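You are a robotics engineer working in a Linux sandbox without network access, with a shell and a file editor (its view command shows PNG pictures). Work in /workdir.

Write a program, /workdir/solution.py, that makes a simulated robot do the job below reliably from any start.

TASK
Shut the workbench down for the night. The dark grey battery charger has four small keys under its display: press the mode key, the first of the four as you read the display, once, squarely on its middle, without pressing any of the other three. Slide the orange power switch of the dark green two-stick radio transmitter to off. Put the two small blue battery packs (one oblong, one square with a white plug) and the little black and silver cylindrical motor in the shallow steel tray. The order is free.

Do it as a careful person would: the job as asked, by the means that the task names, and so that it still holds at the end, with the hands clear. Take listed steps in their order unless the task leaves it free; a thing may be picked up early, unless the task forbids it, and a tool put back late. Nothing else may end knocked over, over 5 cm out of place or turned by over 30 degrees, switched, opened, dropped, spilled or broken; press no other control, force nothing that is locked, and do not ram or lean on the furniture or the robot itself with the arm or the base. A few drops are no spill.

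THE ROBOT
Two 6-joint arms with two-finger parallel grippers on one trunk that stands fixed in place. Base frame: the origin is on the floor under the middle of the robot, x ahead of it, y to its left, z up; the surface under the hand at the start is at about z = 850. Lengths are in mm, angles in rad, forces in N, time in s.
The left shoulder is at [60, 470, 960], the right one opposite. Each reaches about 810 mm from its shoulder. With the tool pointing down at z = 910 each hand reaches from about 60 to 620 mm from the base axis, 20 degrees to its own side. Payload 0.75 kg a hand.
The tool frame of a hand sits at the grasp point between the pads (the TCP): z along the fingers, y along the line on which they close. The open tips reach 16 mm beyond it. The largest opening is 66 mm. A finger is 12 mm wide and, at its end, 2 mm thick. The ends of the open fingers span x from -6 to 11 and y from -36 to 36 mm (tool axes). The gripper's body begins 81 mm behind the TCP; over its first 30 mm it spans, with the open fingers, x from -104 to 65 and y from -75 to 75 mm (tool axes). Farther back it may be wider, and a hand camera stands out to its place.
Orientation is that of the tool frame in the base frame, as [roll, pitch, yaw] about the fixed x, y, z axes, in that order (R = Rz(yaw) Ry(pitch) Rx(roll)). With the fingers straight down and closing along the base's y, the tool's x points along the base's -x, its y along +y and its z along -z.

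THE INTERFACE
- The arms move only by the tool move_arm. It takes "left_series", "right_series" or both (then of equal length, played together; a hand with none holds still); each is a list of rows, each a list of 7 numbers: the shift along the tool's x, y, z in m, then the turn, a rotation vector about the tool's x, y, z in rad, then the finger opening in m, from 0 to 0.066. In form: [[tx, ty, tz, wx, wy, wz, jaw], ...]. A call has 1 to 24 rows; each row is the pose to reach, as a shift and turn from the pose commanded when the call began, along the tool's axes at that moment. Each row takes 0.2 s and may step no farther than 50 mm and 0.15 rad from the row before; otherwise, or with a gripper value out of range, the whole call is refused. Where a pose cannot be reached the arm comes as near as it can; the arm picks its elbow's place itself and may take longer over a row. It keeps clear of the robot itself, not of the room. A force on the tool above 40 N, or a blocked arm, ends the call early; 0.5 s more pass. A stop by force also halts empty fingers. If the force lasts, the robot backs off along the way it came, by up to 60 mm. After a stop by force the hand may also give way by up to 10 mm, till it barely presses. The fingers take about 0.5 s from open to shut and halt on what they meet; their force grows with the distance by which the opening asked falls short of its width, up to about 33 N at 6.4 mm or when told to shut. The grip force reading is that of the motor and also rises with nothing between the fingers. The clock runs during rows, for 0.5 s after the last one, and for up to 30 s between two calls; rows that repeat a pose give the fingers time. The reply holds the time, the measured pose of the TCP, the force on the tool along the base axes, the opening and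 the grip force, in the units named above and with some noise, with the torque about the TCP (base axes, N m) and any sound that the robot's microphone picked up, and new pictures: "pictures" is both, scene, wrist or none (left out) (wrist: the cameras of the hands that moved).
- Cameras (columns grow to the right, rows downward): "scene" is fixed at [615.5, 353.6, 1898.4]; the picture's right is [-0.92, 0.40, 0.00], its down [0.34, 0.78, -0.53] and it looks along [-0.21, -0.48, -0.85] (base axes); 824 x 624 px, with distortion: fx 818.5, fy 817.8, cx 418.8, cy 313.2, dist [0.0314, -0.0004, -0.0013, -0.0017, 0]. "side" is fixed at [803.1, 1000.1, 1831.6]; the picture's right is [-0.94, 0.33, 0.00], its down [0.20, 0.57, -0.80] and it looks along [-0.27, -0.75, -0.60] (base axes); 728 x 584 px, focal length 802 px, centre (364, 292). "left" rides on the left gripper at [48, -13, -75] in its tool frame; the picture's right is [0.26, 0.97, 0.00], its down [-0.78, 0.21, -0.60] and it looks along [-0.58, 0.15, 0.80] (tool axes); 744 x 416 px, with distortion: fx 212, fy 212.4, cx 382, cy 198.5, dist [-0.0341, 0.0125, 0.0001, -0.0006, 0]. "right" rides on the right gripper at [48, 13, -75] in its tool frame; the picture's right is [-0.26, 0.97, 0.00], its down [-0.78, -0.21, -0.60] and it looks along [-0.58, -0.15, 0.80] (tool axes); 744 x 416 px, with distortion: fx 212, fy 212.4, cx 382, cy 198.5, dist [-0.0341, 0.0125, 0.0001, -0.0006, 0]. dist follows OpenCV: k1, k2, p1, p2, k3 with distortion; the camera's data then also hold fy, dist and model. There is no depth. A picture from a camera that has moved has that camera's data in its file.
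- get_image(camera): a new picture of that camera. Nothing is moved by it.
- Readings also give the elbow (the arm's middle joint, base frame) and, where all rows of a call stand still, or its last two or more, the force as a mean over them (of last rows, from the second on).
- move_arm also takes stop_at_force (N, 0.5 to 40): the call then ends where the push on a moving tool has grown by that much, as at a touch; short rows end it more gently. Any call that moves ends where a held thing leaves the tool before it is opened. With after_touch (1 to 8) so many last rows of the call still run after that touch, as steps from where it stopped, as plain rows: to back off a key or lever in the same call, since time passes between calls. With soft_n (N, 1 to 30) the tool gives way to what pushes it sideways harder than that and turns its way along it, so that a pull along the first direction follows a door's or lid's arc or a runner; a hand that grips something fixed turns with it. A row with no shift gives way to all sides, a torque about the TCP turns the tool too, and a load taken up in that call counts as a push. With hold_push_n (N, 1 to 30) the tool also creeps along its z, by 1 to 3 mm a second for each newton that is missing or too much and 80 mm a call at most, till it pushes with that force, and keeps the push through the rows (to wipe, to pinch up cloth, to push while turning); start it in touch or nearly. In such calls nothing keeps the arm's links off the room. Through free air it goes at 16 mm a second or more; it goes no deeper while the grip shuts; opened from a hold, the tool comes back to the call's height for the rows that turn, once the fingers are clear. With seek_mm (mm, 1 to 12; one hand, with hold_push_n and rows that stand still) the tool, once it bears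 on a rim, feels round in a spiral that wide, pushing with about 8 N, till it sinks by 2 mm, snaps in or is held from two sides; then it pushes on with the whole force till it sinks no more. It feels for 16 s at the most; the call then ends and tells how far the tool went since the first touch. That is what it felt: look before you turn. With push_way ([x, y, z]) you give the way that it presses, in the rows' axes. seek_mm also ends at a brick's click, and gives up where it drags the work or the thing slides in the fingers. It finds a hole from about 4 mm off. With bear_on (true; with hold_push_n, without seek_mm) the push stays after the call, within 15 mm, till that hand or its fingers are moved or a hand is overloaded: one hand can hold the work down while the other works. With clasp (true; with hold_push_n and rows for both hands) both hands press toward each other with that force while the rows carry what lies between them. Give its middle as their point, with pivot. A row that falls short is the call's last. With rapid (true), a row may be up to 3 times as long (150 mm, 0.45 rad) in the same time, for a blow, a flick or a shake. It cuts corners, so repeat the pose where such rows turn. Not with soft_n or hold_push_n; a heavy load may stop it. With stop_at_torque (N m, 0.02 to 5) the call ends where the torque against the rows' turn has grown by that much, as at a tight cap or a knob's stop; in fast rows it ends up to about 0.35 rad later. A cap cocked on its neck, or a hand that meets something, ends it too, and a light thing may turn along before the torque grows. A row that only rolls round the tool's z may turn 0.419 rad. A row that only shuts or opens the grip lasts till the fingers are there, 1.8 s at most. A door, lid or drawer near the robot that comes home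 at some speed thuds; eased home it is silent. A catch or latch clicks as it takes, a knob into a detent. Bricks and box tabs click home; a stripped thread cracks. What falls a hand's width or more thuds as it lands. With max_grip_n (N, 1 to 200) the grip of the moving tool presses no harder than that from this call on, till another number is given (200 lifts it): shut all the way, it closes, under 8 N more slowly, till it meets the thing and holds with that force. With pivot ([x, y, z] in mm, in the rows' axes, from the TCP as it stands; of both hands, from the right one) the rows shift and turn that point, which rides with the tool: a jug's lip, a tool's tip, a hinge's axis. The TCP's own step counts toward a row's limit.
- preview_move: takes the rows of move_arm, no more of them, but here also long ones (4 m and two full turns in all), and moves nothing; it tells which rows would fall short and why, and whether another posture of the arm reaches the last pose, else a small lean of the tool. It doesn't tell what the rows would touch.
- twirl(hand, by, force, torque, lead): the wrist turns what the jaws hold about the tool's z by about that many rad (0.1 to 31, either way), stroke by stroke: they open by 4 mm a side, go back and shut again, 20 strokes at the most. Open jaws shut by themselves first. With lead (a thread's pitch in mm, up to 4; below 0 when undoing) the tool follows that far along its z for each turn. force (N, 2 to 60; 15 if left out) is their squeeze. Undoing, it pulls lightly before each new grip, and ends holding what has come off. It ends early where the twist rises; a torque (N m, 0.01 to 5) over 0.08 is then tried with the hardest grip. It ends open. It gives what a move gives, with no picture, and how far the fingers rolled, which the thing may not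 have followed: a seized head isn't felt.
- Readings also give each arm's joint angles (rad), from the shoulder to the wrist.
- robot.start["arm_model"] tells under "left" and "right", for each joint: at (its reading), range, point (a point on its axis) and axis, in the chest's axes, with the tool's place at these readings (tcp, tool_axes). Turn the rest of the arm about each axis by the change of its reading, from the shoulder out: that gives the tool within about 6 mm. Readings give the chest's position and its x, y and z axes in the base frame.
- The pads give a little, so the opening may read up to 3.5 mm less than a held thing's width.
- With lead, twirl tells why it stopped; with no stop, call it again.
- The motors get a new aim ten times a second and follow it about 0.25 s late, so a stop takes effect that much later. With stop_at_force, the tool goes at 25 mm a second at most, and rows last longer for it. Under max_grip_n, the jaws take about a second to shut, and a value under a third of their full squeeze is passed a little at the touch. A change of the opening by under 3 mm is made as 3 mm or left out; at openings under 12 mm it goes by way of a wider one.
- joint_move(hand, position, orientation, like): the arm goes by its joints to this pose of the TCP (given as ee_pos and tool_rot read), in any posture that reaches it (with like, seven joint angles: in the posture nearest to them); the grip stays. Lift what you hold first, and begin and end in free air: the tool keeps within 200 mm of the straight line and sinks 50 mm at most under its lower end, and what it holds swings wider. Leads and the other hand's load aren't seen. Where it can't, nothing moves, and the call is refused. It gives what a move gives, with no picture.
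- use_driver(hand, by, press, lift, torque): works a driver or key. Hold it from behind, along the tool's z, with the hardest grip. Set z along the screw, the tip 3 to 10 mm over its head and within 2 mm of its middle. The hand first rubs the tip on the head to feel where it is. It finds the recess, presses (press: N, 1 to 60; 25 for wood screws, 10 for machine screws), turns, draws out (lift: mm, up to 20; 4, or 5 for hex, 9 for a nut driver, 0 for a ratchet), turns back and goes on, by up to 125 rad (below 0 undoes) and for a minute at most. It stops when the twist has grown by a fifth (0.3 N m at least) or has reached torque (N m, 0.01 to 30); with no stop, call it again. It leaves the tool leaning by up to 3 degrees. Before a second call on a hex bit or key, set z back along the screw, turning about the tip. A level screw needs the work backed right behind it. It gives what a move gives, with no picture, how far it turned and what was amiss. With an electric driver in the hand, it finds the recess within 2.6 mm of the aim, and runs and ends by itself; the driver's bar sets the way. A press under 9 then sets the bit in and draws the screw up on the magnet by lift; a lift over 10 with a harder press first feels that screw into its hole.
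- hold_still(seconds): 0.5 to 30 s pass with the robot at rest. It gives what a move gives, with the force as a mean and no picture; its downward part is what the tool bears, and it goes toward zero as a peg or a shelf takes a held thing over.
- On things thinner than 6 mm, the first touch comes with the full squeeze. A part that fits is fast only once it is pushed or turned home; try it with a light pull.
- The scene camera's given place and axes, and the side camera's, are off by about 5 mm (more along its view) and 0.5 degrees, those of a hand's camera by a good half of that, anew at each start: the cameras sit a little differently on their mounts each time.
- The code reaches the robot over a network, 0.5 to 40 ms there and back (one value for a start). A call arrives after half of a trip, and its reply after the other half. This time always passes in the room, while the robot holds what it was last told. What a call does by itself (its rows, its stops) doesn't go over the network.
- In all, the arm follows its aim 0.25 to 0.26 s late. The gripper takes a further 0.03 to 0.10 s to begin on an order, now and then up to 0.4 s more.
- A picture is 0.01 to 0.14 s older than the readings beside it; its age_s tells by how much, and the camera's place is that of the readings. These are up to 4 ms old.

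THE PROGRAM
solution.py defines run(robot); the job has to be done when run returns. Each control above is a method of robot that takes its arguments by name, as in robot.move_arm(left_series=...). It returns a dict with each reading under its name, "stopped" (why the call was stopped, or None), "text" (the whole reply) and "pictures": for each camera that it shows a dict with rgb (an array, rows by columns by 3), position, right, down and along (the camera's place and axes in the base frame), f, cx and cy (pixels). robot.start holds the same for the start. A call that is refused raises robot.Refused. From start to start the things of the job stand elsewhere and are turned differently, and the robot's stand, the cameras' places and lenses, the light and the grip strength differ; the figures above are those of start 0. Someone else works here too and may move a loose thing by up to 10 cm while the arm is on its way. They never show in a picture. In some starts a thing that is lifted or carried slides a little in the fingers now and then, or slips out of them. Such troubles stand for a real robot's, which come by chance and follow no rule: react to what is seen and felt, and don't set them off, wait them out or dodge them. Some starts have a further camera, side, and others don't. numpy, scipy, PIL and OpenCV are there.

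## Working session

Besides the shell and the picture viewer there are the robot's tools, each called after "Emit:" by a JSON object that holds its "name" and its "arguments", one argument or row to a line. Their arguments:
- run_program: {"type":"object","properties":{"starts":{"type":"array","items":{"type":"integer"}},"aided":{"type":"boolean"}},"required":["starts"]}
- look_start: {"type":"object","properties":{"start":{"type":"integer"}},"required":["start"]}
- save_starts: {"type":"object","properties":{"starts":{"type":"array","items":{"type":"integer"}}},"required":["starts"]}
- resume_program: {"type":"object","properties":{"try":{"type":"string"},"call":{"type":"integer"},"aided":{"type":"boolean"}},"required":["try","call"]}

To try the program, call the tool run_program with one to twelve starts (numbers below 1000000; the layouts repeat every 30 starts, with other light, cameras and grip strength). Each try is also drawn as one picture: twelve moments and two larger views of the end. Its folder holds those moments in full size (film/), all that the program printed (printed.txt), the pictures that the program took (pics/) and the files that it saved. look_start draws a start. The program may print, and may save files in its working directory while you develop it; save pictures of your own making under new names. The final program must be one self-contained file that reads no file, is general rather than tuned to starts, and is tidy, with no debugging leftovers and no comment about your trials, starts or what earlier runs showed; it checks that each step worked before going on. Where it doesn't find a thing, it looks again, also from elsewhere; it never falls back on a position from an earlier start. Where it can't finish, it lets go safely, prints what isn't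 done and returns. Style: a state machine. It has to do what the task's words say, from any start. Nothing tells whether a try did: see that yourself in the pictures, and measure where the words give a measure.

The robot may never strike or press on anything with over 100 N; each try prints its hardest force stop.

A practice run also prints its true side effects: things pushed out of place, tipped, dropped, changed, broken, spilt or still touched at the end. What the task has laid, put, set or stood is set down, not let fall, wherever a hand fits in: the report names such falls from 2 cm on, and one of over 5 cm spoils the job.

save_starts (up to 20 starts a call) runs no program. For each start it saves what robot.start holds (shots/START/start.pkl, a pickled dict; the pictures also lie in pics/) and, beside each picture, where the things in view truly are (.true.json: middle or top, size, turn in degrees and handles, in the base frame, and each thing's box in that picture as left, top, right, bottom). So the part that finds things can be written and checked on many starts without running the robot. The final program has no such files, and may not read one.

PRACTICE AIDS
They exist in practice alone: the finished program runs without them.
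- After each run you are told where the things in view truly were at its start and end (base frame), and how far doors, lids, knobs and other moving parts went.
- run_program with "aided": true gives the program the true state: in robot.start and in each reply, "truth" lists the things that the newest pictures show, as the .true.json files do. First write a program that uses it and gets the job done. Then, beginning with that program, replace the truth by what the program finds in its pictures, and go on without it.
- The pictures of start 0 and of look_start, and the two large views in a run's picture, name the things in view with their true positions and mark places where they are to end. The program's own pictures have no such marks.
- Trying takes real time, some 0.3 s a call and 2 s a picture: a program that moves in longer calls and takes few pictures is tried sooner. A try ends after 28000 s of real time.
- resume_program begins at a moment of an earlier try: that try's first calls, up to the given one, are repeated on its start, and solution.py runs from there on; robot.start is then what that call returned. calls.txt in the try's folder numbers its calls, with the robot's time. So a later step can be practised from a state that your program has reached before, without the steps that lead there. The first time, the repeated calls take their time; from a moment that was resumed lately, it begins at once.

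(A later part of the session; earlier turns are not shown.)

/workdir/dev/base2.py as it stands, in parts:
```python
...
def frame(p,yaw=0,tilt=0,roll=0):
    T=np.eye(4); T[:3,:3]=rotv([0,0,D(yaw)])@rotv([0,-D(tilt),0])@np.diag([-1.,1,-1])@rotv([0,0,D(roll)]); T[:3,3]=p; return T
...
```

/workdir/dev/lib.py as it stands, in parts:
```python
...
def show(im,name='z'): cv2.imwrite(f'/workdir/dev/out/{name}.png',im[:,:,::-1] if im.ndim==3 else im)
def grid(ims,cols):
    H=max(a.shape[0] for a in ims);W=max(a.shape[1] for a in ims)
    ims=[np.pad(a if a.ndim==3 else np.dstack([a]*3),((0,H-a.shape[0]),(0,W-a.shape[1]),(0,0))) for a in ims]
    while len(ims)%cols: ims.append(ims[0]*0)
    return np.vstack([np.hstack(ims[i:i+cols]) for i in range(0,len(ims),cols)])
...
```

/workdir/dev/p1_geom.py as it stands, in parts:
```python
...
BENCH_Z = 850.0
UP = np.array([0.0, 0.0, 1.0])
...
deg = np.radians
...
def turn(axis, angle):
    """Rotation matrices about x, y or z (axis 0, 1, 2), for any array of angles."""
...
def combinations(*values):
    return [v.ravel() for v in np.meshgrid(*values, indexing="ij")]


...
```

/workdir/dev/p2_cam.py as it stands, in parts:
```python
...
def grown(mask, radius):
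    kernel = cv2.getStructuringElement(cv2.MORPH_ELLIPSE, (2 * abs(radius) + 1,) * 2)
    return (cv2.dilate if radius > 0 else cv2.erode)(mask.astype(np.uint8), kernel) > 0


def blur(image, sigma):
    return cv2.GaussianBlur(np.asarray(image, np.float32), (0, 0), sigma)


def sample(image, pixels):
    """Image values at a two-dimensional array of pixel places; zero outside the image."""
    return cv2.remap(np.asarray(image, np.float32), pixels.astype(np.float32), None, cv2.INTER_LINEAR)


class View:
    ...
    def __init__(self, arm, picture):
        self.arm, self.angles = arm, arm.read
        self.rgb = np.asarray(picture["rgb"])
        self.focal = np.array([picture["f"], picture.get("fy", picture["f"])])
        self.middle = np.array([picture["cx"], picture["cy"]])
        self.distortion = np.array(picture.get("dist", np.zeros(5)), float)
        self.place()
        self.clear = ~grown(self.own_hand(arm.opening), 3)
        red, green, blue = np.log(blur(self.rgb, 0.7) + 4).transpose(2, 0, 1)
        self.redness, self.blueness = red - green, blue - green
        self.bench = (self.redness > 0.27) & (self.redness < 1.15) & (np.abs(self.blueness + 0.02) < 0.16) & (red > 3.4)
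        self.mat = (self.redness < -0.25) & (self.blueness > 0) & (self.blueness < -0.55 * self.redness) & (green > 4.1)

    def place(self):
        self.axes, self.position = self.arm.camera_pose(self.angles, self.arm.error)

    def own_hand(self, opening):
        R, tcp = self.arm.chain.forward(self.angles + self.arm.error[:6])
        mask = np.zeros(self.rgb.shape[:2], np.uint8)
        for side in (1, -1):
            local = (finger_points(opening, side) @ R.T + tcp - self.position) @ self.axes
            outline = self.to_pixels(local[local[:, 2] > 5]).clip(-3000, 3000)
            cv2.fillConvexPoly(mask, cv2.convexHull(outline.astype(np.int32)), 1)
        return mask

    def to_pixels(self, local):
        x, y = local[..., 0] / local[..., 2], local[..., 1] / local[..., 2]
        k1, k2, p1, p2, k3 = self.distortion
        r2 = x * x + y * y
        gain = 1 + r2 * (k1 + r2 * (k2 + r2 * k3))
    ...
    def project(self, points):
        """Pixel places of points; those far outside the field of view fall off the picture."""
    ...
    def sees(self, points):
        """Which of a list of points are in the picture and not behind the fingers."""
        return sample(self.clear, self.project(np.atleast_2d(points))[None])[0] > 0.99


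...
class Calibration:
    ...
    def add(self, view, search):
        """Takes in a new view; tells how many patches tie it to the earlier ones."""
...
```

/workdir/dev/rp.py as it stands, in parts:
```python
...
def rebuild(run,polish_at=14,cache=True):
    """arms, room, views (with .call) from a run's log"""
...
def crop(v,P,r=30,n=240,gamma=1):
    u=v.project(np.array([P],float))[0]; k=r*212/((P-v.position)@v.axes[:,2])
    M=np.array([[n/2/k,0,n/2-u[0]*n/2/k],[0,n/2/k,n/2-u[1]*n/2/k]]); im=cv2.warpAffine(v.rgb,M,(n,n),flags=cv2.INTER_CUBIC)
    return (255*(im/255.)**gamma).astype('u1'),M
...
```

View /workdir/dev/out/z.png

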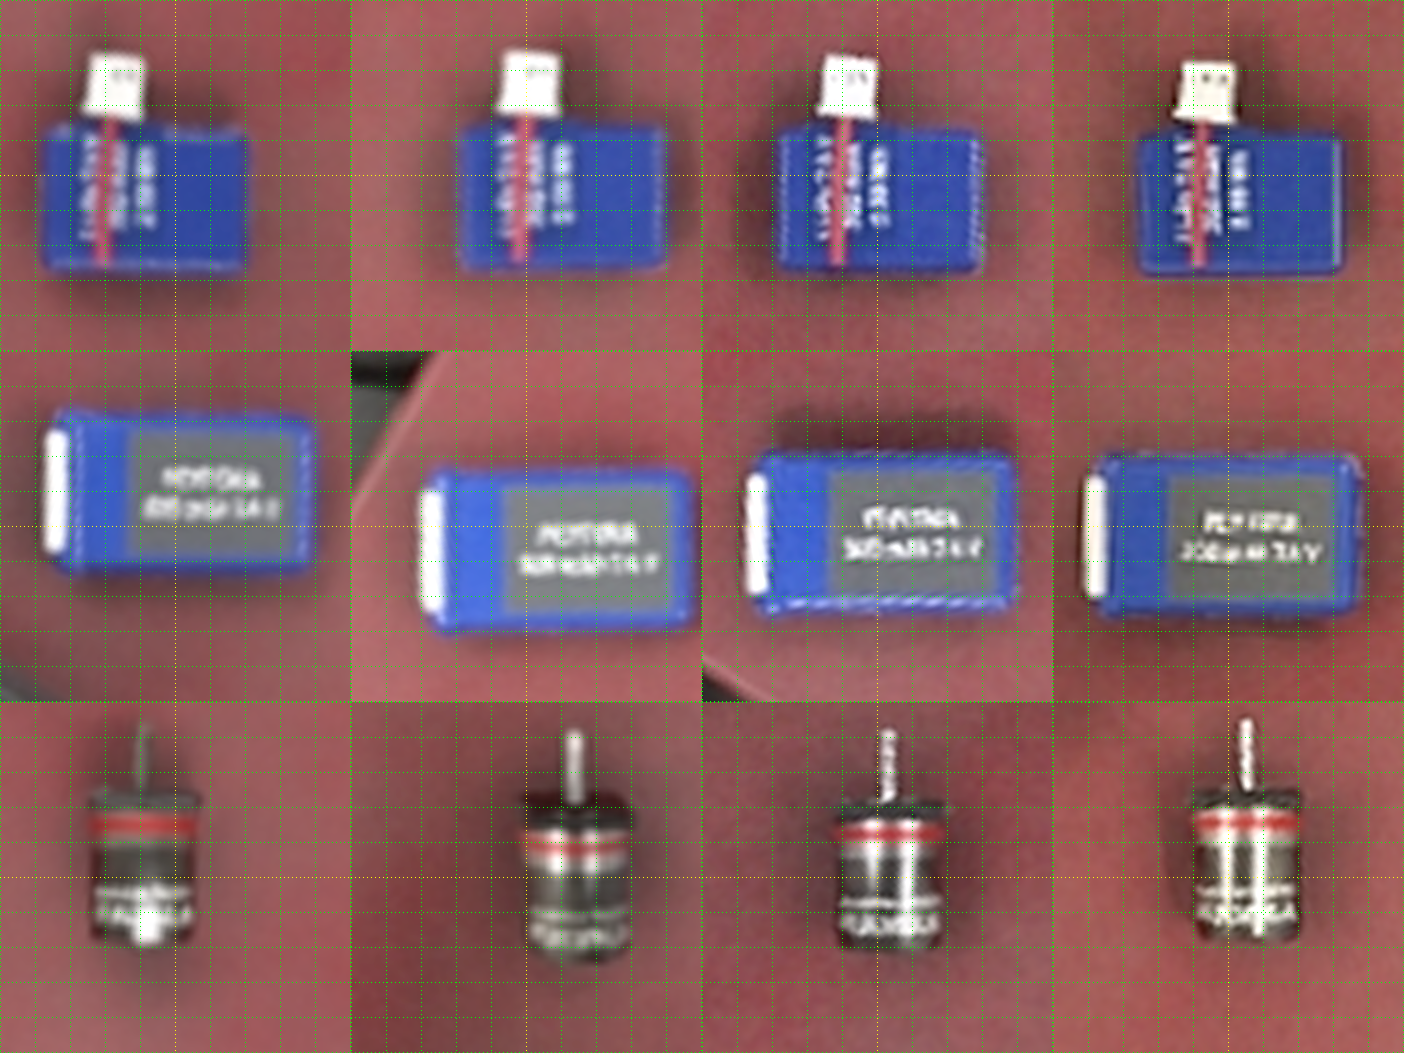

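View /workdir/dev/out/z2.png

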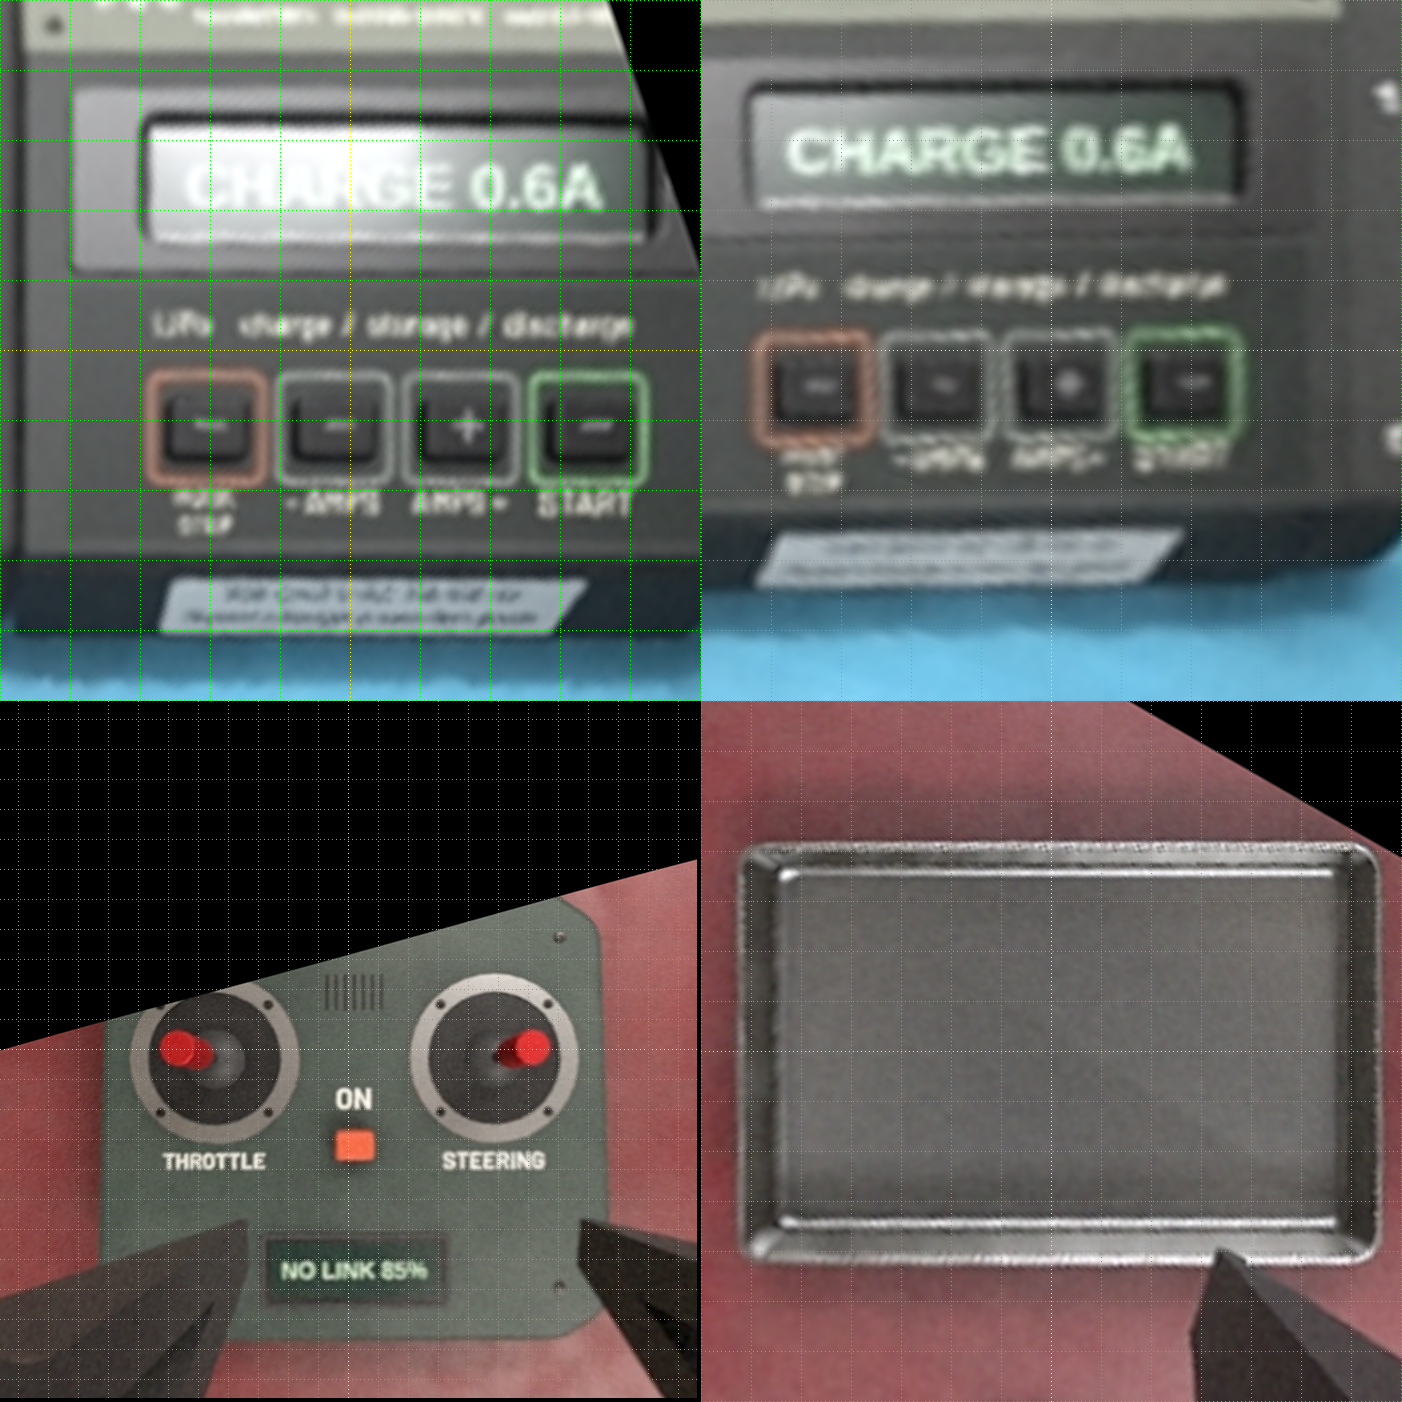

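```bash
cd /workdir/dev; python3 - <<'EOF'
s=open('p2_cam.py').read()
a=s.index("        red, green, blue = np.log"); b=s.index("    def place(self)")
s=s[:a]+'''        red, green, blue = np.log(blur(self.rgb, 0.7) + 4).transpose(2, 0, 1)
        warm, cool, bright = red - green, blue - green, np.maximum(red, green)
        self.bench = (warm > 0.27) & (warm < 1.15) & (np.abs(cool + 0.02) < 0.16) & (red > 3.4)
        self.mat = (warm < -0.25) & (cool > 0) & (cool < -0.55 * warm) & (green > 4.1)
        foreign = ~(self.bench | self.mat)
        around = np.log(cv2.medianBlur(self.rgb, 15) + np.float32(4))
        on_grey = (np.ptp(around, axis=2) < 0.25) & (around[..., 1] < 4.9)
        tint = (warm - around[..., 0] + around[..., 1]) * on_grey
        self.cues = {"foreign": foreign - 0.5,
                     "blue": ((cool > 0.3) & (cool > -0.9 * warm)) - 0.5,
                     "metal": (foreign & (np.abs(cool) < 0.3) & (warm > -0.2)) - 0.5,
                     "dark": (foreign & (bright < 4.4)) - 0.5,
                     "red": (warm > 0.4) - 0.5,
                     "orange": ((warm > 0.45) & (cool < -0.2) & (red > 4.6)) - 0.5,
                     "pale": np.clip(np.minimum(red, green) - 4.55, -0.5, 0.5),
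                     "print": np.clip(bright - around[..., :2].max(2), -0.1, 0.6) * on_grey,
                     "red print": np.clip(4 * tint, -0.3, 1),
                     "green print": np.clip(-4 * tint, -0.3, 1)}
        self.cues = {name: cue.astype(np.float16) for name, cue in self.cues.items()}

'''+s[b:]
open('p2_cam.py','w').write(s)
EOF
cat > p4_find.py <<'EOF'


# ---------------------------------------------------------------------------------------------- finding things

def block(middle, size):
    return np.array(middle, float) + np.stack(combinations(*[[-s / 2, s / 2] for s in size]), 1)


def disc(middle, radius):
    angle = np.linspace(0, 2 * np.pi, 24, endpoint=False)
    return np.array(middle, float) + radius * np.c_[np.cos(angle), np.sin(angle), 0 * angle]


def roller(length, radius):
    return np.vstack([disc((0, 0, end), radius) for end in (-length / 2, length / 2)])[:, ::-1]


@dataclass
class Fit:
    """Where a stencil fits best, and how well (1 at best)."""
    position: np.ndarray
    yaw: float
    score: float

    def to_base(self, points):
        return self.position + np.asarray(points, float) @ turn(2, self.yaw).T

    def to_own(self, points):
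        return (points - self.position) @ turn(2, self.yaw)


def stencil(patches, yaw, eye, cell, half):
    """Convex patches, each painted 1, 0 or -1, as an eye sees them on the level plane through their origin."""
    picture = np.zeros((2 * half + 1,) * 2, np.float32)
    for corners, value in patches:
        points = corners @ turn(2, yaw).T
        flat = (eye + (points - eye) * (eye[2] / (eye[2] - points[:, 2:])))[:, :2] / cell + half
        cv2.fillConvexPoly(picture, cv2.convexHull(np.rint(flat * 16).astype(np.int32)), float(value), shift=4)
    return picture / np.where(picture > 0, max((picture > 0).sum(), 1), max((picture < 0).sum(), 1)).astype(np.float32)


def match(views, layers, middle, reach, cell, yaws, allowed=None):
    """Slides and turns a stencil over the level plane round middle; all its layers have to agree with their cues.

    Over a wide reach the stencil is drawn as from straight above, over a short one as each view sees it.
    """
    half = int(1.35 * max(np.linalg.norm(c, axis=1).max() for patches in layers.values() for c, _ in patches) / cell)
    steps = [np.arange(-n, n + 1) * cell for n in (np.ones(2) * reach / cell).astype(int) + half]
    plane = middle + np.stack([*np.meshgrid(*steps), np.zeros((len(steps[1]), len(steps[0])))], -1)
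    inner = np.s_[half:-half, half:-half]
    evidence, total = [], 1e-9
    for view in views:
        pixels, away = view.project(plane), np.linalg.norm(plane - view.position, axis=-1)
        known, sharp = sample(view.clear, pixels), ((view.position[2] - middle[2]) / away) ** 3 * (300 / away) ** 2
        total = total + sharp[inner] * cv2.blur(known, (half, half))[inner] + 0.01 / len(views)
        evidence.append((view.position - middle,
                         {cue: (sample(view.cues[cue], pixels) * known * sharp).astype(np.float32) for cue in layers}))
    if np.max(reach) > 40:
        evidence = [(1e6 * UP, {cue: sum(flat[cue] for _, flat in evidence) for cue in layers})]
    usable = True if allowed is None else allowed(plane[inner])
    best = Fit(middle, 0.0, 0.0)
    for yaw in yaws:
        score = usable * np.prod([np.maximum(sum(
            cv2.matchTemplate(flat[cue], stencil(patches, yaw, eye, cell, half), cv2.TM_CCORR)
            for eye, flat in evidence) / total, 0) for cue, patches in layers.items()], axis=0) ** (1 / len(layers))
        at = np.unravel_index(score.argmax(), score.shape)
        if score[at] > best.score:
            best = Fit(plane[inner][at], yaw, float(score[at]))
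    return best


@dataclass
class Shape:
    """How a thing looks round a point at a given height over the bench, and the boxes that it fills."""
    height: float
    layers: dict
    boxes: list
    cell: float = 0.5
    step: float = deg(15)
    grips: tuple = ()

    def search(self, views, middle, reach, allowed=None):
        """The likeliest place in a wide area."""
        return match(views, self.layers, np.r_[middle[:2], BENCH_Z + self.height], reach, 1.5,
                     np.arange(0, 2 * np.pi, self.step), allowed)

    def settle(self, views, fit):
        """The exact place near a rough one."""
        fit = match(views, self.layers, fit.position, 14, 2 * self.cell, np.arange(0, 2 * np.pi, self.step))
        return match(views, self.layers, fit.position, 4, self.cell, fit.yaw + self.step * np.linspace(-0.8, 0.8, 13))


def outline(size, band, middle=(0, 0, 0)):
    return [(block(middle, np.add(size, (2 * band, 2 * band, 0))), -1), (block(middle, size), 1)]


def on_panel(u, v, rise=0.0):
    """Points of the charger's sloping panel: u along the keys and v up the slope from the mode key's middle."""
    u, v, rise = np.broadcast_arrays(u, v, rise)
    return np.stack([v, -u, rise], -1) @ turn(1, -PANEL_SLOPE).T


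def key_frame(number, band=2.0):
    """The line printed round one of the charger's keys."""
    squares = [on_panel(KEY_PITCH * number + half * np.array([-1, 1, 1, -1]), half * np.array([-1, -1, 1, 1]))
               for half in (8.4 + band, 8.4, 7.1, 7.1 - band)]
    return list(zip(squares, (-1, 1, -1, 0)))


PANEL_SLOPE, KEY_PITCH, KEY_RISE = deg(25.7), 18.1, 2.7
FRAMES = [key_frame(n) for n in range(4)]
ALL_FRAMES = [frame[k] for k in range(4) for frame in FRAMES]
CHARGER = Shape(32.5, {"red print": FRAMES[0], "green print": FRAMES[3], "print": ALL_FRAMES}, [], 0.25, deg(6))

SWITCH_ON, SWITCH_OFF, KNOB = 28.5, 38.5, (9, 12, 7)
RINGS = [(disc((0, y, 0), radius), value) for y in (-46.5, 46.5) for radius, value in ((33, -1), (28, 1), (22, -1), (12, 0))]
TRANSMITTER = Shape(38.5, {"pale": RINGS, "orange": [(block((-33, 0, 3), (50, 40, 0)), -1), (block((-33, 0, 3), (20, 12, 0)), 1)]},
                    [((-18, 0, -19), (150, 172, 38)), ((70, 0, -15), (32, 96, 20)),
                     ((0, -46.5, 18), (12, 12, 36)), ((0, 46.5, 18), (12, 12, 36))], 0.5, deg(6))

TRAY_INSIDE, TRAY_FLOOR = np.array([121.0, 76.0]), 2.0
TRAY = Shape(10, {"metal": [(block((0, 0, 0), (140, 96, 20)), -1),
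                            (np.vstack([block((0, 0, 10), (128, 84, 0)), block((0, 0, -10), (123, 78, 0))]), 1),
                            (block((0, 0, 0), (100, 56, 0)), 0)]},
             [((x, 0, 0), (4, 84, 20)) for x in (-62.5, 62.5)] + [((0, y, 0), (129, 4, 20)) for y in (-40, 40)],
             0.75, deg(6))

# A grip is the direction in which the fingers close, the width there, and how much it is to be avoided.
ITEMS = {
    "square pack": Shape(5.5, {"blue": outline((29.5, 20.5, 11), 4)},
                         [((0, 0, 0), (30, 21, 11)), ((0, 0, 2), (18, 41, 6))], grips=((0, 29.5, 0),)),
    "oblong pack": Shape(5, {"blue": outline((35.5, 23, 10), 4, (1.2, 0, 0)) + [(block((4, 0, 5), (25, 19, 0)), 0)]},
                         [((0, 0, 0), (38, 23, 10))], grips=((np.pi / 2, 23, 0), (0, 38, 6))),
    "motor": Shape(7.5, {"metal": [(roller(29, 11.5), -1), (roller(21, 7.5), 1)],
                         "dark": [(roller(33, 13.5), -1), (roller(21, 7.5), 1)]},
                   [((0, 0, 0), (21, 15, 15)), ((0, 0, 0), (41, 3, 3))], grips=((np.pi / 2, 15, 0),)),
}
EOF
cat > m4.py <<'EOF'
from rp import *
NM={'square pack':'flat battery pack','oblong pack':'small battery pack','motor':'brushless motor','tray':'steel parts tray','tx':'radio power switch','charger':'charger mode key'}
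SH=dict(ITEMS,tray=TRAY,tx=TRANSMITTER,charger=CHARGER)
for run in sys.argv[1:]:
    arms,room,V,TT,log,ST=rebuild(run)
    for n,S in SH.items():
        P=np.array(TT[NM[n]]['centre'])+([28,0,0] if n=='tx' else 0); t=time.time()
        mid,reach=((700,-100),(160,480)) if n=='charger' else ((420,-100),(200,480))
        f=S.search(V[:14],np.array(mid),reach); g=S.search(V[:14],np.array(mid),reach,lambda X:np.linalg.norm((X-P)[...,:2],axis=-1)>45); t=time.time()-t
        near=sorted([v for v in V if v.sees(P)[0]],key=lambda v:np.linalg.norm(v.position-P))[:2]
        h=[S.settle([v],f) for v in near]
        print(run[4:],'%-11s'%n,'%.2f'%f.score,(f.position-P)[:2],'2nd %.2f'%g.score,g.position[:2].round(),'|',*['%.2f %s %.0f'%(k.score,(k.position-P)[:2],np.degrees(k.yaw)) for k in h],TT[NM[n]].get('yaw'),'%.1fs'%(t/2))
EOF
python3 m4.py 006_start0 006_start2 006_start9 006_start19
```

```text
start0 square pack 0.69 [ 4.  -4.5] 2nd 0.48 [ 498. -559.] | 0.78 [ 3.5 -4.5] 83 0.74 [ 2.5 -4.5] 81 83.0 0.3s
start0 oblong pack 0.62 [ 1.  -5.5] 2nd 0.60 [ 334. -325.] | 0.87 [ 2. -4.] 214 0.82 [ 1.5 -5. ] 212 -146.0 0.3s
start0 motor       0.37 [ 101.  -250.5] 2nd 0.37 [ 504. -558.] | 0.00 [ 101.  -250.5] 0 0.00 [ 101.  -250.5] 0 85.0 0.4s
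start0 tray        0.61 [ 0.  -5.5] 2nd 0.38 [382.  44.] | 0.66 [ 0.  -4.8] 89 0.68 [ 0.8 -5.5] 89 -90.0 0.7s
start0 tx          0.37 [ 4.  -4.5] 2nd 0.26 [396.  42.] | 0.56 [ 4.5 -5. ] -1 0.51 [ 4.5 -4.5] -1 None 0.9s
start0 charger     0.05 [ -63.5 -137. ] 2nd 0.05 [ 696. -349.] | 0.00 [ -72.2 -138.8] 178 0.00 [ -54.2 -123.2] 140 None 1.0s
start2 square pack 0.69 [ 4.  -5.5] 2nd 0.58 [ 584. -580.] | 0.80 [ 3.5 -4.5] 159 0.82 [ 3.5 -4. ] 159 -21.0 0.4s
start2 oblong pack 0.59 [ 65. -37.] 2nd 0.59 [ 327. -238.] | 0.56 [ 70.  -37.5] 161 0.66 [ 67.  -36.5] 341 31.0 0.4s
start2 motor       0.54 [  63.5 -219.5] 2nd 0.54 [ 590. -578.] | 0.00 [  63.5 -219.5] 0 0.00 [  63.5 -219.5] 0 15.0 0.4s
start2 tray        0.60 [ 7.5 -1. ] 2nd 0.36 [ 482. -580.] | 0.61 [5.2 1.2] 89 0.66 [5.2 1.2] 90 -90.0 0.6s
start2 tx          0.44 [5.5 1.5] 2nd 0.29 [398. -25.] | 0.58 [4.5 1.5] 0 0.53 [5. 2.] 1 None 0.8s
start2 charger     0.07 [-128.5 -145.5] 2nd 0.07 [ 630. -408.] | 0.00 [-122.  -139.5] 274 0.07 [-116.2 -154.2] 283 None 1.0s
start9 square pack 0.66 [-0.5  3.5] 2nd 0.56 [ 584. -578.] | 0.83 [-1.   3.5] 4 0.83 [-0.5  3.5] 8 -176.0 0.3s
start9 oblong pack 0.62 [-0.5 -1. ] 2nd 0.53 [320. -48.] | 0.83 [-0.5 -1.5] 302 0.87 [-0.5 -1.5] 304 -57.0 0.3s
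start9 motor       0.39 [  64.5 -286. ] 2nd 0.39 [ 530. -562.] | 0.00 [  64.5 -286. ] 0 0.00 [  64.5 -286. ] 0 -155.0 0.4s
start9 tray        0.61 [ 1.5 -2.5] 2nd 0.49 [378. 150.] | 0.71 [-0.8 -2.5] 90 0.73 [ 0.  -1.8] 90 -90.0 0.6s
start9 tx          0.31 [-0.5 -1.5] 2nd 0.30 [390. 202.] | 0.47 [ 0.  -2.5] 1 0.63 [ 0.  -0.5] 1 None 0.8s
start9 charger     0.06 [ -65.  -129.5] 2nd 0.06 [ 694. -342.] | 0.05 [ -75.5 -121.8] 180 0.04 [ -70.2 -116.8] 99 None 0.9s
start19 square pack 0.74 [ 258.5 -526. ] 2nd 0.74 [ 568. -580.] | 0.00 [ 258.5 -526. ] 0 0.00 [ 258.5 -526. ] 0 -15.0 0.3s
start19 oblong pack 0.66 [1.5 2.5] 2nd 0.55 [309. -56.] | 0.85 [2.  1.5] 169 0.86 [1. 1.] 169 169.0 0.3s
start19 motor       0.44 [-279.5  462. ] 2nd 0.44 [224. 275.] | 0.00 [-279.5  462. ] 0 0.00 [-279.5  462. ] 0 11.0 0.4s
start19 tray        0.69 [6.  0.5] 2nd 0.45 [381.  96.] | 0.69 [3.8 3.5] 90 0.78 [2.2 6.5] 90 -90.0 0.5s
start19 tx          0.37 [2.5 3. ] 2nd 0.35 [394. 146.] | 0.48 [2.5 2.5] 0 0.50 [2.5 2.5] 0 None 0.7s
start19 charger     0.11 [-114.5 -218. ] 2nd 0.11 [ 644. -580.] | 0.05 [-103.8 -202. ] 188 0.07 [-108.5 -207.2] 180 None 0.8s
```

```bash
cd /workdir/dev; cat > m5.py <<'EOF'
from rp import *
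def fused(V,cue,z,x0=200,x1=860,y0=-700,y1=400,cell=1.5):
    X,Y=np.meshgrid(np.arange(x1,x0,-cell),np.arange(y1,y0,-cell),indexing='ij'); P=np.stack([X,Y,0*X+z],-1); S=0;W=1e-6
    for v in V:
        px=v.project(P); away=np.linalg.norm(P-v.position,axis=-1); w=sample(v.clear,px)*((v.position[2]-z)/away)**3*(300/away)**2
        a=sample(v.rgb,px) if cue=='rgb' else (sample(v.cues[cue],px)[...,None]+.5)*np.ones(3)*255
        S=S+a*w[...,None]; W=W+w[...,None]
    return np.clip(S/W,0,255).astype('u1')
if __name__=='__main__':
    ims=[]
    for run in ('006_start2','006_start19'):
        arms,room,V,TT,log,ST=rebuild(run); ims+=[fused(V[:14],'rgb',857),fused(V[:14],'metal',857)]
    K=np.array(TT['charger mode key']['centre']); z=[]
    for v in V:
        if v.sees(K)[0]:
            im,M=crop(v,K+[4,-27,0],50,122); z.append(np.vstack([im]+[np.dstack([np.clip(cv2.warpAffine(v.cues[c].astype('f4'),M,(122,122))*400,0,255).astype('u1')]*3) for c in ('print','red print')]))
    a=grid(ims,2); b=np.hstack(z)[:,:a.shape[1]]; show(np.vstack([a,np.pad(b,((0,0),(0,a.shape[1]-b.shape[1]),(0,0)))]))
EOF
python3 m5.py
```

```text
(no output)
```

View /workdir/dev/out/z.png

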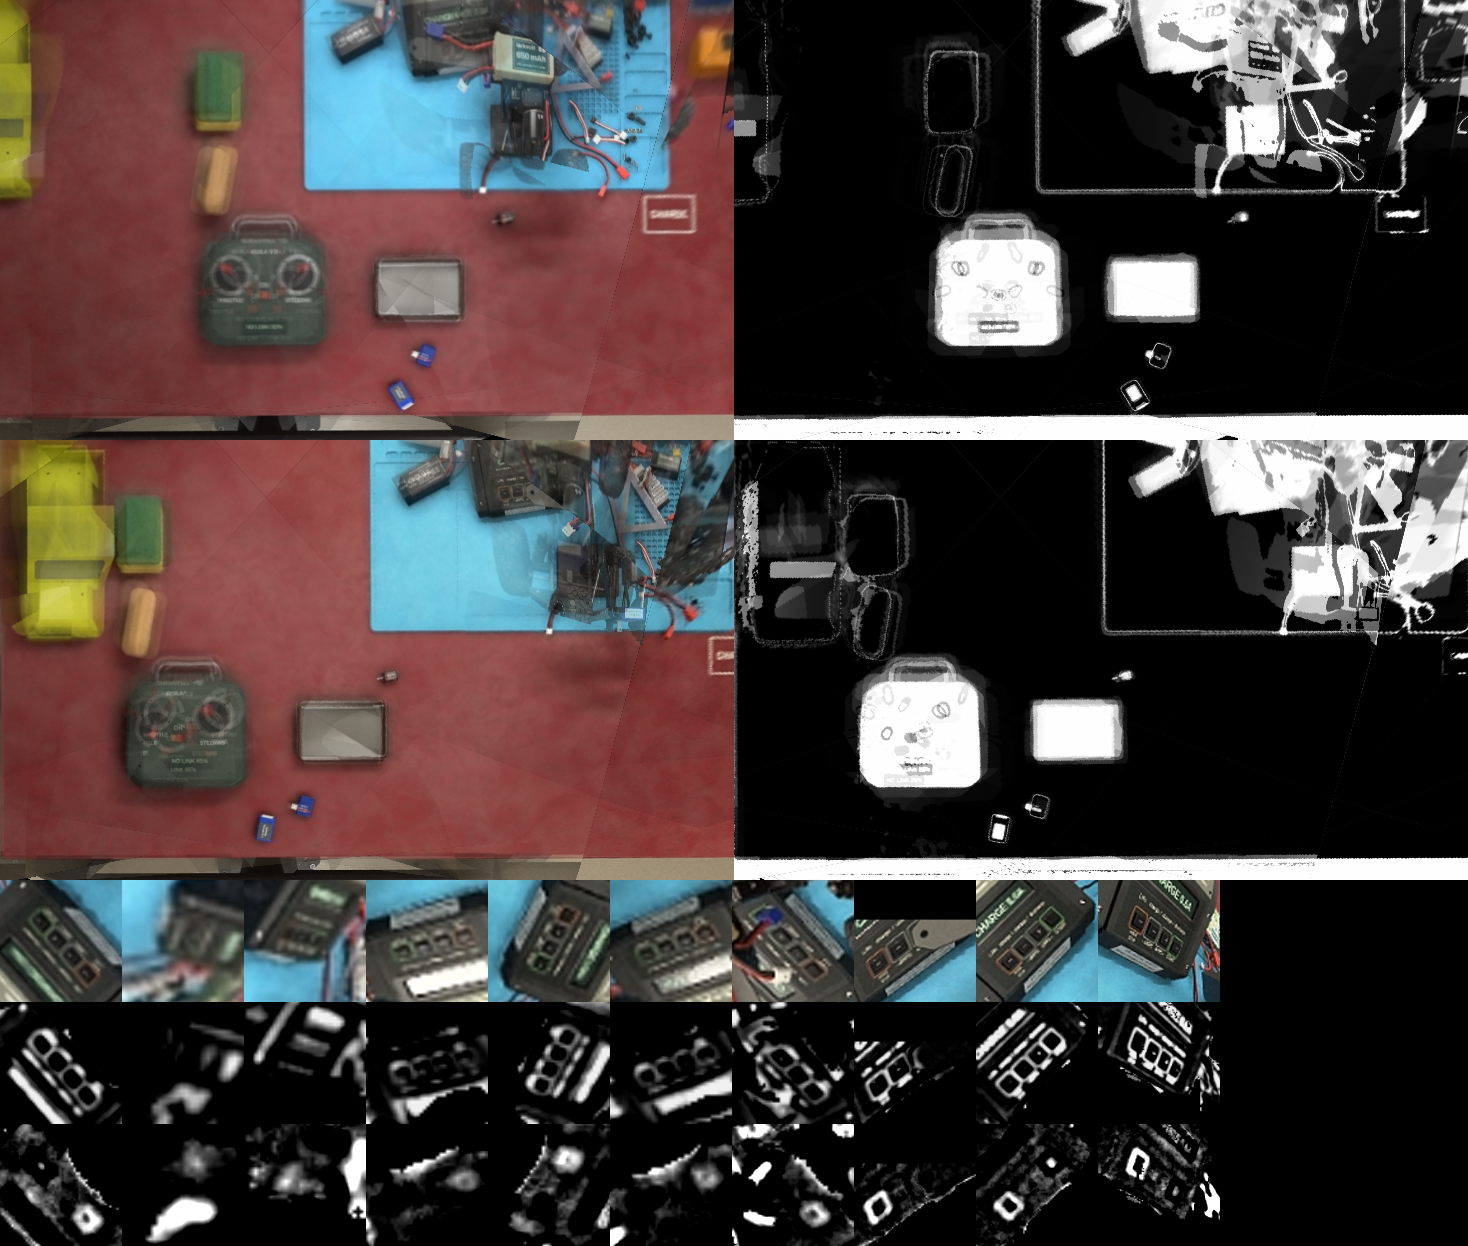

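```bash
cd /workdir/dev; python3 - <<'EOF'
s=open('p2_cam.py').read()
a=s.index("        foreign = ~(self.bench"); b=s.index("    def place(self)")
s=s[:a]+'''        around = np.log(cv2.medianBlur(self.rgb, 15) + np.float32(4))
        on_grey = grown((np.ptp(around, axis=2) < 0.22) & (around[..., 1] < 4.95), -1)
        tint = (warm - around[..., 0] + around[..., 1]) * on_grey
        metal = np.clip((0.6 - warm) / 0.4, 0, 1) * (np.abs(cool) < 0.3) * (warm > -0.2)
        cues = {"bench": self.bench - 0.5,
                "blue": ((cool > 0.3) & (cool > -0.9 * warm)) - 0.5,
                "metal": metal - 0.5,
                "black": metal * (bright < 4.6) - 0.5,
                "red": (warm > 0.4) - 0.5,
                "orange": ((warm > 0.45) & (cool < -0.2) & (red > 4.6)) - 0.5,
                "pale": np.clip(np.minimum(red, green) - 4.55, -0.5, 0.5),
                "grey": on_grey - 0.5,
                "print": np.clip(bright - around[..., :2].max(2), -0.1, 0.6) * on_grey,
                "red print": np.clip(4 * tint, -0.3, 0.6),
                "green print": np.clip(-4 * tint, -0.3, 0.6)}
        self.cues = {name: cue.astype(np.float16) for name, cue in cues.items()}

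'''+s[b:]
open('p2_cam.py','w').write(s)
s=open('p4_find.py').read()
s=s.replace("((view.position[2] - middle[2]) / away) ** 3 * (300 / away) ** 2","((view.position[2] - middle[2]) / away) ** 3")
s=s.replace("+ 0.01 / len(views)","+ 0.03")
s=s.replace('''    grips: tuple = ()
''','''    grips: tuple = ()
    from_afar: dict = None
''').replace("return match(views, self.layers, np.r_","return match(views, self.from_afar or self.layers, np.r_")
a=s.index("def key_frame"); b=s.index("TRAY_INSIDE, ")
s=s[:a]+'''def panel_patch(left, right, low, high):
    return on_panel([left, right, right, left], [low, low, high, high])


def key_square(number, half):
    return panel_patch(KEY_PITCH * number - half, KEY_PITCH * number + half, -half, half)


def key_frames(*numbers):
    """The lines printed round the charger's keys."""
    return [(key_square(n, half), value) for half, value in ((10.4, -1), (8.4, 1), (7.1, -1), (5, 0)) for n in numbers]


PANEL_SLOPE, KEY_PITCH, KEY_RISE = deg(25.7), 18.1, 2.7
CHARGER = Shape(32.5, {"red print": key_frames(0), "green print": key_frames(3), "print": key_frames(0, 1, 2, 3)},
                [], 0.25, deg(6),
                from_afar={"red print": [(panel_patch(-18, 45, -10, 18), -1), (key_square(0, 8.5), 1)],
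                           "green print": [(panel_patch(9, 72, -10, 18), -1), (key_square(3, 8.5), 1)],
                           "grey": [(panel_patch(-30, 80, -12, 24), 1)],
                           "print": [(panel_patch(-22, 76, -12, 18), -1), (panel_patch(-9, 63, -13, 18), 1)]})

SWITCH_ON, SWITCH_OFF, KNOB = 28.5, 38.5, (9, 12, 7)
RINGS = [(disc((0, y, 0), radius), value) for y in (-46.5, 46.5) for radius, value in ((33, -1), (28, 1), (22, -1), (12, 0))]
TRANSMITTER = Shape(38.5, {"pale": RINGS, "orange": [(block((-33, 0, 3), (50, 40, 0)), -1), (block((-33, 0, 3), (20, 12, 0)), 1)]},
                    [((-18, 0, -19), (150, 172, 38)), ((70, 0, -15), (32, 96, 20)),
                     ((0, -46.5, 18), (12, 12, 36)), ((0, 46.5, 18), (12, 12, 36))], 0.5, deg(6))

'''+s[b:]
s=s.replace('"dark": [(roller(33','"black": [(roller(33')
open('p4_find.py','w').write(s)
EOF
cat > m4.py <<'EOF'
from rp import *
NM={'square pack':'flat battery pack','oblong pack':'small battery pack','motor':'brushless motor','tray':'steel parts tray','tx':'radio power switch','charger':'charger mode key'}
SH=dict(ITEMS,tray=TRAY,tx=TRANSMITTER,charger=CHARGER)
def onbench(V):
    def f(P):
        s=0;w=1e-6
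        for v in V:
            px=v.project(P); k=sample(v.clear,px); s=s+k*sample(v.bench,px); w=w+k
        return cv2.blur((s/w).astype('f4'),(41,41))>0.4
    return f
for run in sys.argv[2:]:
    arms,room,V,TT,log,ST=rebuild(run)
    for n,S in SH.items():
        if n[0:2] not in sys.argv[1]: continue
        P=np.array(TT[NM[n]]['centre'])+([28,0,0] if n=='tx' else 0); t=time.time()
        mid,reach=((700,-100),(160,480)) if n=='charger' else ((420,-100),(200,480))
        al=onbench(V[:14]) if n in ITEMS else (lambda X:True)
        f=S.search(V[:14],np.array(mid),reach,al); g=S.search(V[:14],np.array(mid),reach,lambda X:al(X)&(np.linalg.norm((X-P)[...,:2],axis=-1)>45)); t=time.time()-t
        near=sorted([v for v in V if v.sees(P)[0]],key=lambda v:np.linalg.norm(v.position-P))[:2]
        h=[S.settle([v],f) for v in near]
        print(run[4:],'%-11s'%n,'%.2f'%f.score,(f.position-P)[:2],'2nd %.2f'%g.score,g.position[:2].round(),'|',*['%.2f %s %.0f'%(k.score,(k.position-P)[:2],np.degrees(k.yaw)) for k in h],TT[NM[n]].get('yaw'))
EOF
python3 m4.py sq,mo,ch,tr 006_start0 006_start2 006_start9 006_start19
```

```text
start0 square pack 0.58 [ 4.  -4.5] 2nd 0.36 [408. -52.] | 0.76 [ 3.  -4.5] 81 0.72 [ 2.5 -4.5] 81 83.0
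start0 motor       0.31 [-175.  333.] 2nd 0.31 [228.  26.] | 0.00 [-175.  333.] 0 0.00 [-175.  333.] 0 85.0
start0 tray        0.42 [ 0. -7.] 2nd 0.28 [382.  41.] | 0.56 [-0.8 -4. ] 89 0.55 [ 0.  -4.8] 89 -90.0
start0 charger     0.12 [  8.5 -11. ] 2nd 0.12 [ 793. -277.] | 0.21 [ 0.5 -9.5] 8 0.15 [ 1.  -9.5] 8 None
start2 square pack 0.58 [ 4.  -5.5] 2nd 0.35 [ 260. -205.] | 0.78 [ 3.5 -4.5] 159 0.80 [ 3.5 -4. ] 159 -21.0
start2 motor       0.30 [-296.5  325. ] 2nd 0.30 [230. -34.] | 0.00 [-296.5  325. ] 0 0.00 [-296.5  325. ] 0 15.0
start2 tray        0.40 [ 7.5 -2.5] 2nd 0.26 [382. -25.] | 0.52 [4.5 2.8] 90 0.52 [4.5 0.5] 90 -90.0
start2 charger     0.12 [3.5 3. ] 2nd 0.11 [ 802. -316.] | 0.16 [6.2 3.8] 9 0.12 [5.8 3.2] 10 None
start9 square pack 0.57 [-0.5  3.5] 2nd 0.40 [256. -48.] | 0.80 [-1.   3.5] 4 0.78 [-1.   3.5] 8 -176.0
start9 motor       0.33 [-241.5  314. ] 2nd 0.33 [224.  38.] | 0.18 [-239.  296.] 84 0.11 [-258.  296.] 138 -155.0
start9 tray        0.44 [-1.5 -2.5] 2nd 0.36 [378. 149.] | 0.63 [-0.8 -2.5] 90 0.61 [ 0.  -1.8] 90 -90.0
start9 charger     0.13 [-8. -2.] 2nd 0.13 [ 794. -268.] | 0.12 [-1.5 -2. ] 10 0.11 [-1.2 -1.5] 9 None
start19 square pack 0.56 [ 0.5 -4. ] 2nd 0.41 [285.   0.] | 0.77 [ 0.5 -3.5] 167 0.77 [ 0.5 -4. ] 165 -15.0
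start19 motor       0.51 [-230.   190.5] 2nd 0.51 [273.   4.] | 0.53 [-237.5  201. ] 129 0.38 [-233.  192.] 60 11.0
start19 tray        0.47 [1.5 2. ] 2nd 0.35 [381.  94.] | 0.64 [3.8 3.5] 90 0.69 [2.2 5.8] 90 -90.0
start19 charger     0.15 [7. 4.] 2nd 0.09 [ 805. -409.] | 0.10 [5.2 0.8] 10 0.11 [6.  1.8] 10 None
```

```bash
cd /workdir/dev; python3 - <<'EOF'
s=open('p2_cam.py').read()
a=s.index("        metal = np.clip"); b=s.index('                "red": ')
s=s[:a]+'''        colour = blur(self.rgb[..., 0], 0.7) - blur(self.rgb[..., 1], 0.7)
        usual = np.subtract(*cv2.medianBlur(self.rgb, 61).astype(np.float32).transpose(2, 0, 1)[:2])
        faded = np.clip(1.3 - 1.5 * np.abs(colour) / np.maximum(np.abs(usual), 35), 0, 1)
        cues = {"ground": (self.bench | self.mat) - 0.5,
                "blue": ((cool > 0.3) & (cool > -0.9 * warm)) - 0.5,
                "steel": ((np.abs(cool) < 0.3) & (np.abs(warm) < 0.27)) - 0.5,
                "metal": faded * (np.abs(cool) < 0.3) * np.where(bright < 5.1, 1, 0.5) - 0.5,
'''+s[b:]
open('p2_cam.py','w').write(s)
s=open('p4_find.py').read()
s=s.replace('TRAY = Shape(10, {"metal"','TRAY = Shape(10, {"steel"')
s=s.replace('"black": [(roller(33, 13.5), -1), (roller(21, 7.5), 1)]','"ground": [(roller(45, 17), 1), (roller(27, 10), 0)]')
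s=s.replace('''                           "print": [(panel_patch(-22, 76, -12, 18), -1), (panel_patch(-9, 63, -13, 18), 1)]})''','''                           "ground": [(block((-42, -27, -30), (16, 100, 0)), 1)],
                           "print": [(panel_patch(-22, 76, -12, 18), -1), (panel_patch(-9, 63, -13, 18), 1)]})''')
open('p4_find.py','w').write(s)
s=open('m4.py').read()
s=s.replace("if n in ITEMS else","if 'pack' in n else").replace("((420,-100),(200,480))","((410,-100),(190,480))")
open('m4.py','w').write(s)
EOF
python3 m4.py mo,ch 006_start0 006_start2 006_start9 006_start19
```

```text
start0 motor       0.38 [ 4.  -4.5] 2nd 0.24 [ 497. -552.] | 0.44 [-2. -4.] -4 0.48 [ 5. -5.] -4 85.0
start0 charger     0.10 [-6.5 -8. ] 2nd 0.06 [ 656. -312.] | 0.21 [ 0.2 -9.8] 8 0.15 [ 1.  -9.5] 8 None
start2 motor       0.36 [ 7. -5.] 2nd 0.25 [ 575. -300.] | 0.45 [7.5 2. ] 97 0.48 [7. 3.] 105 15.0
start2 charger     0.10 [2.  4.5] 2nd 0.08 [ 672. -372.] | 0.16 [6.2 3.8] 9 0.12 [5.8 3.2] 10 None
start9 motor       0.39 [-2.5  2. ] 2nd 0.25 [268. -64.] | 0.45 [-1. -1.] 118 0.48 [-2.5  3. ] 24 -155.0
start9 charger     0.12 [-6.5 -0.5] 2nd 0.06 [ 694. -301.] | 0.12 [-1.5 -2. ] 10 0.11 [-1.  -1.5] 8 None
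start19 motor       0.38 [4.5 3. ] 2nd 0.29 [269.   4.] | 0.47 [ 0.5 -0.5] 15 0.47 [ 3.5 -1.5] 13 11.0
start19 charger     0.16 [2.5 4. ] 2nd 0.06 [ 661. -446.] | 0.10 [5.2 0.8] 10 0.11 [6.  1.8] 10 None
```

```bash
cd /workdir/dev; cat > m6.py <<'EOF'
from rp import *
ims=[]
for run in ('006_start0','006_start2','006_start9','006_start19'):
    arms,room,V,TT,log,ST=rebuild(run); P=np.array(TT['brushless motor']['centre'])
    for v in sorted([v for v in V if v.sees(P)[0]],key=lambda v:np.linalg.norm(v.position-P))[:2]:
        im,M=crop(v,P,26,180); r,g,b=np.log(blur(v.rgb,0.7)+4).transpose(2,0,1)
        W=lambda a:np.dstack([np.clip(cv2.warpAffine(a.astype('f4'),M,(180,180))*255,0,255).astype('u1')]*3)
        ims.append(np.vstack([im,W(v.cues['metal']+.5),W(v.cues['ground']+.5),W((r-g)/1.4)]))
show(np.hstack(ims))
EOF
python3 m6.py
```

```text
(no output)
```

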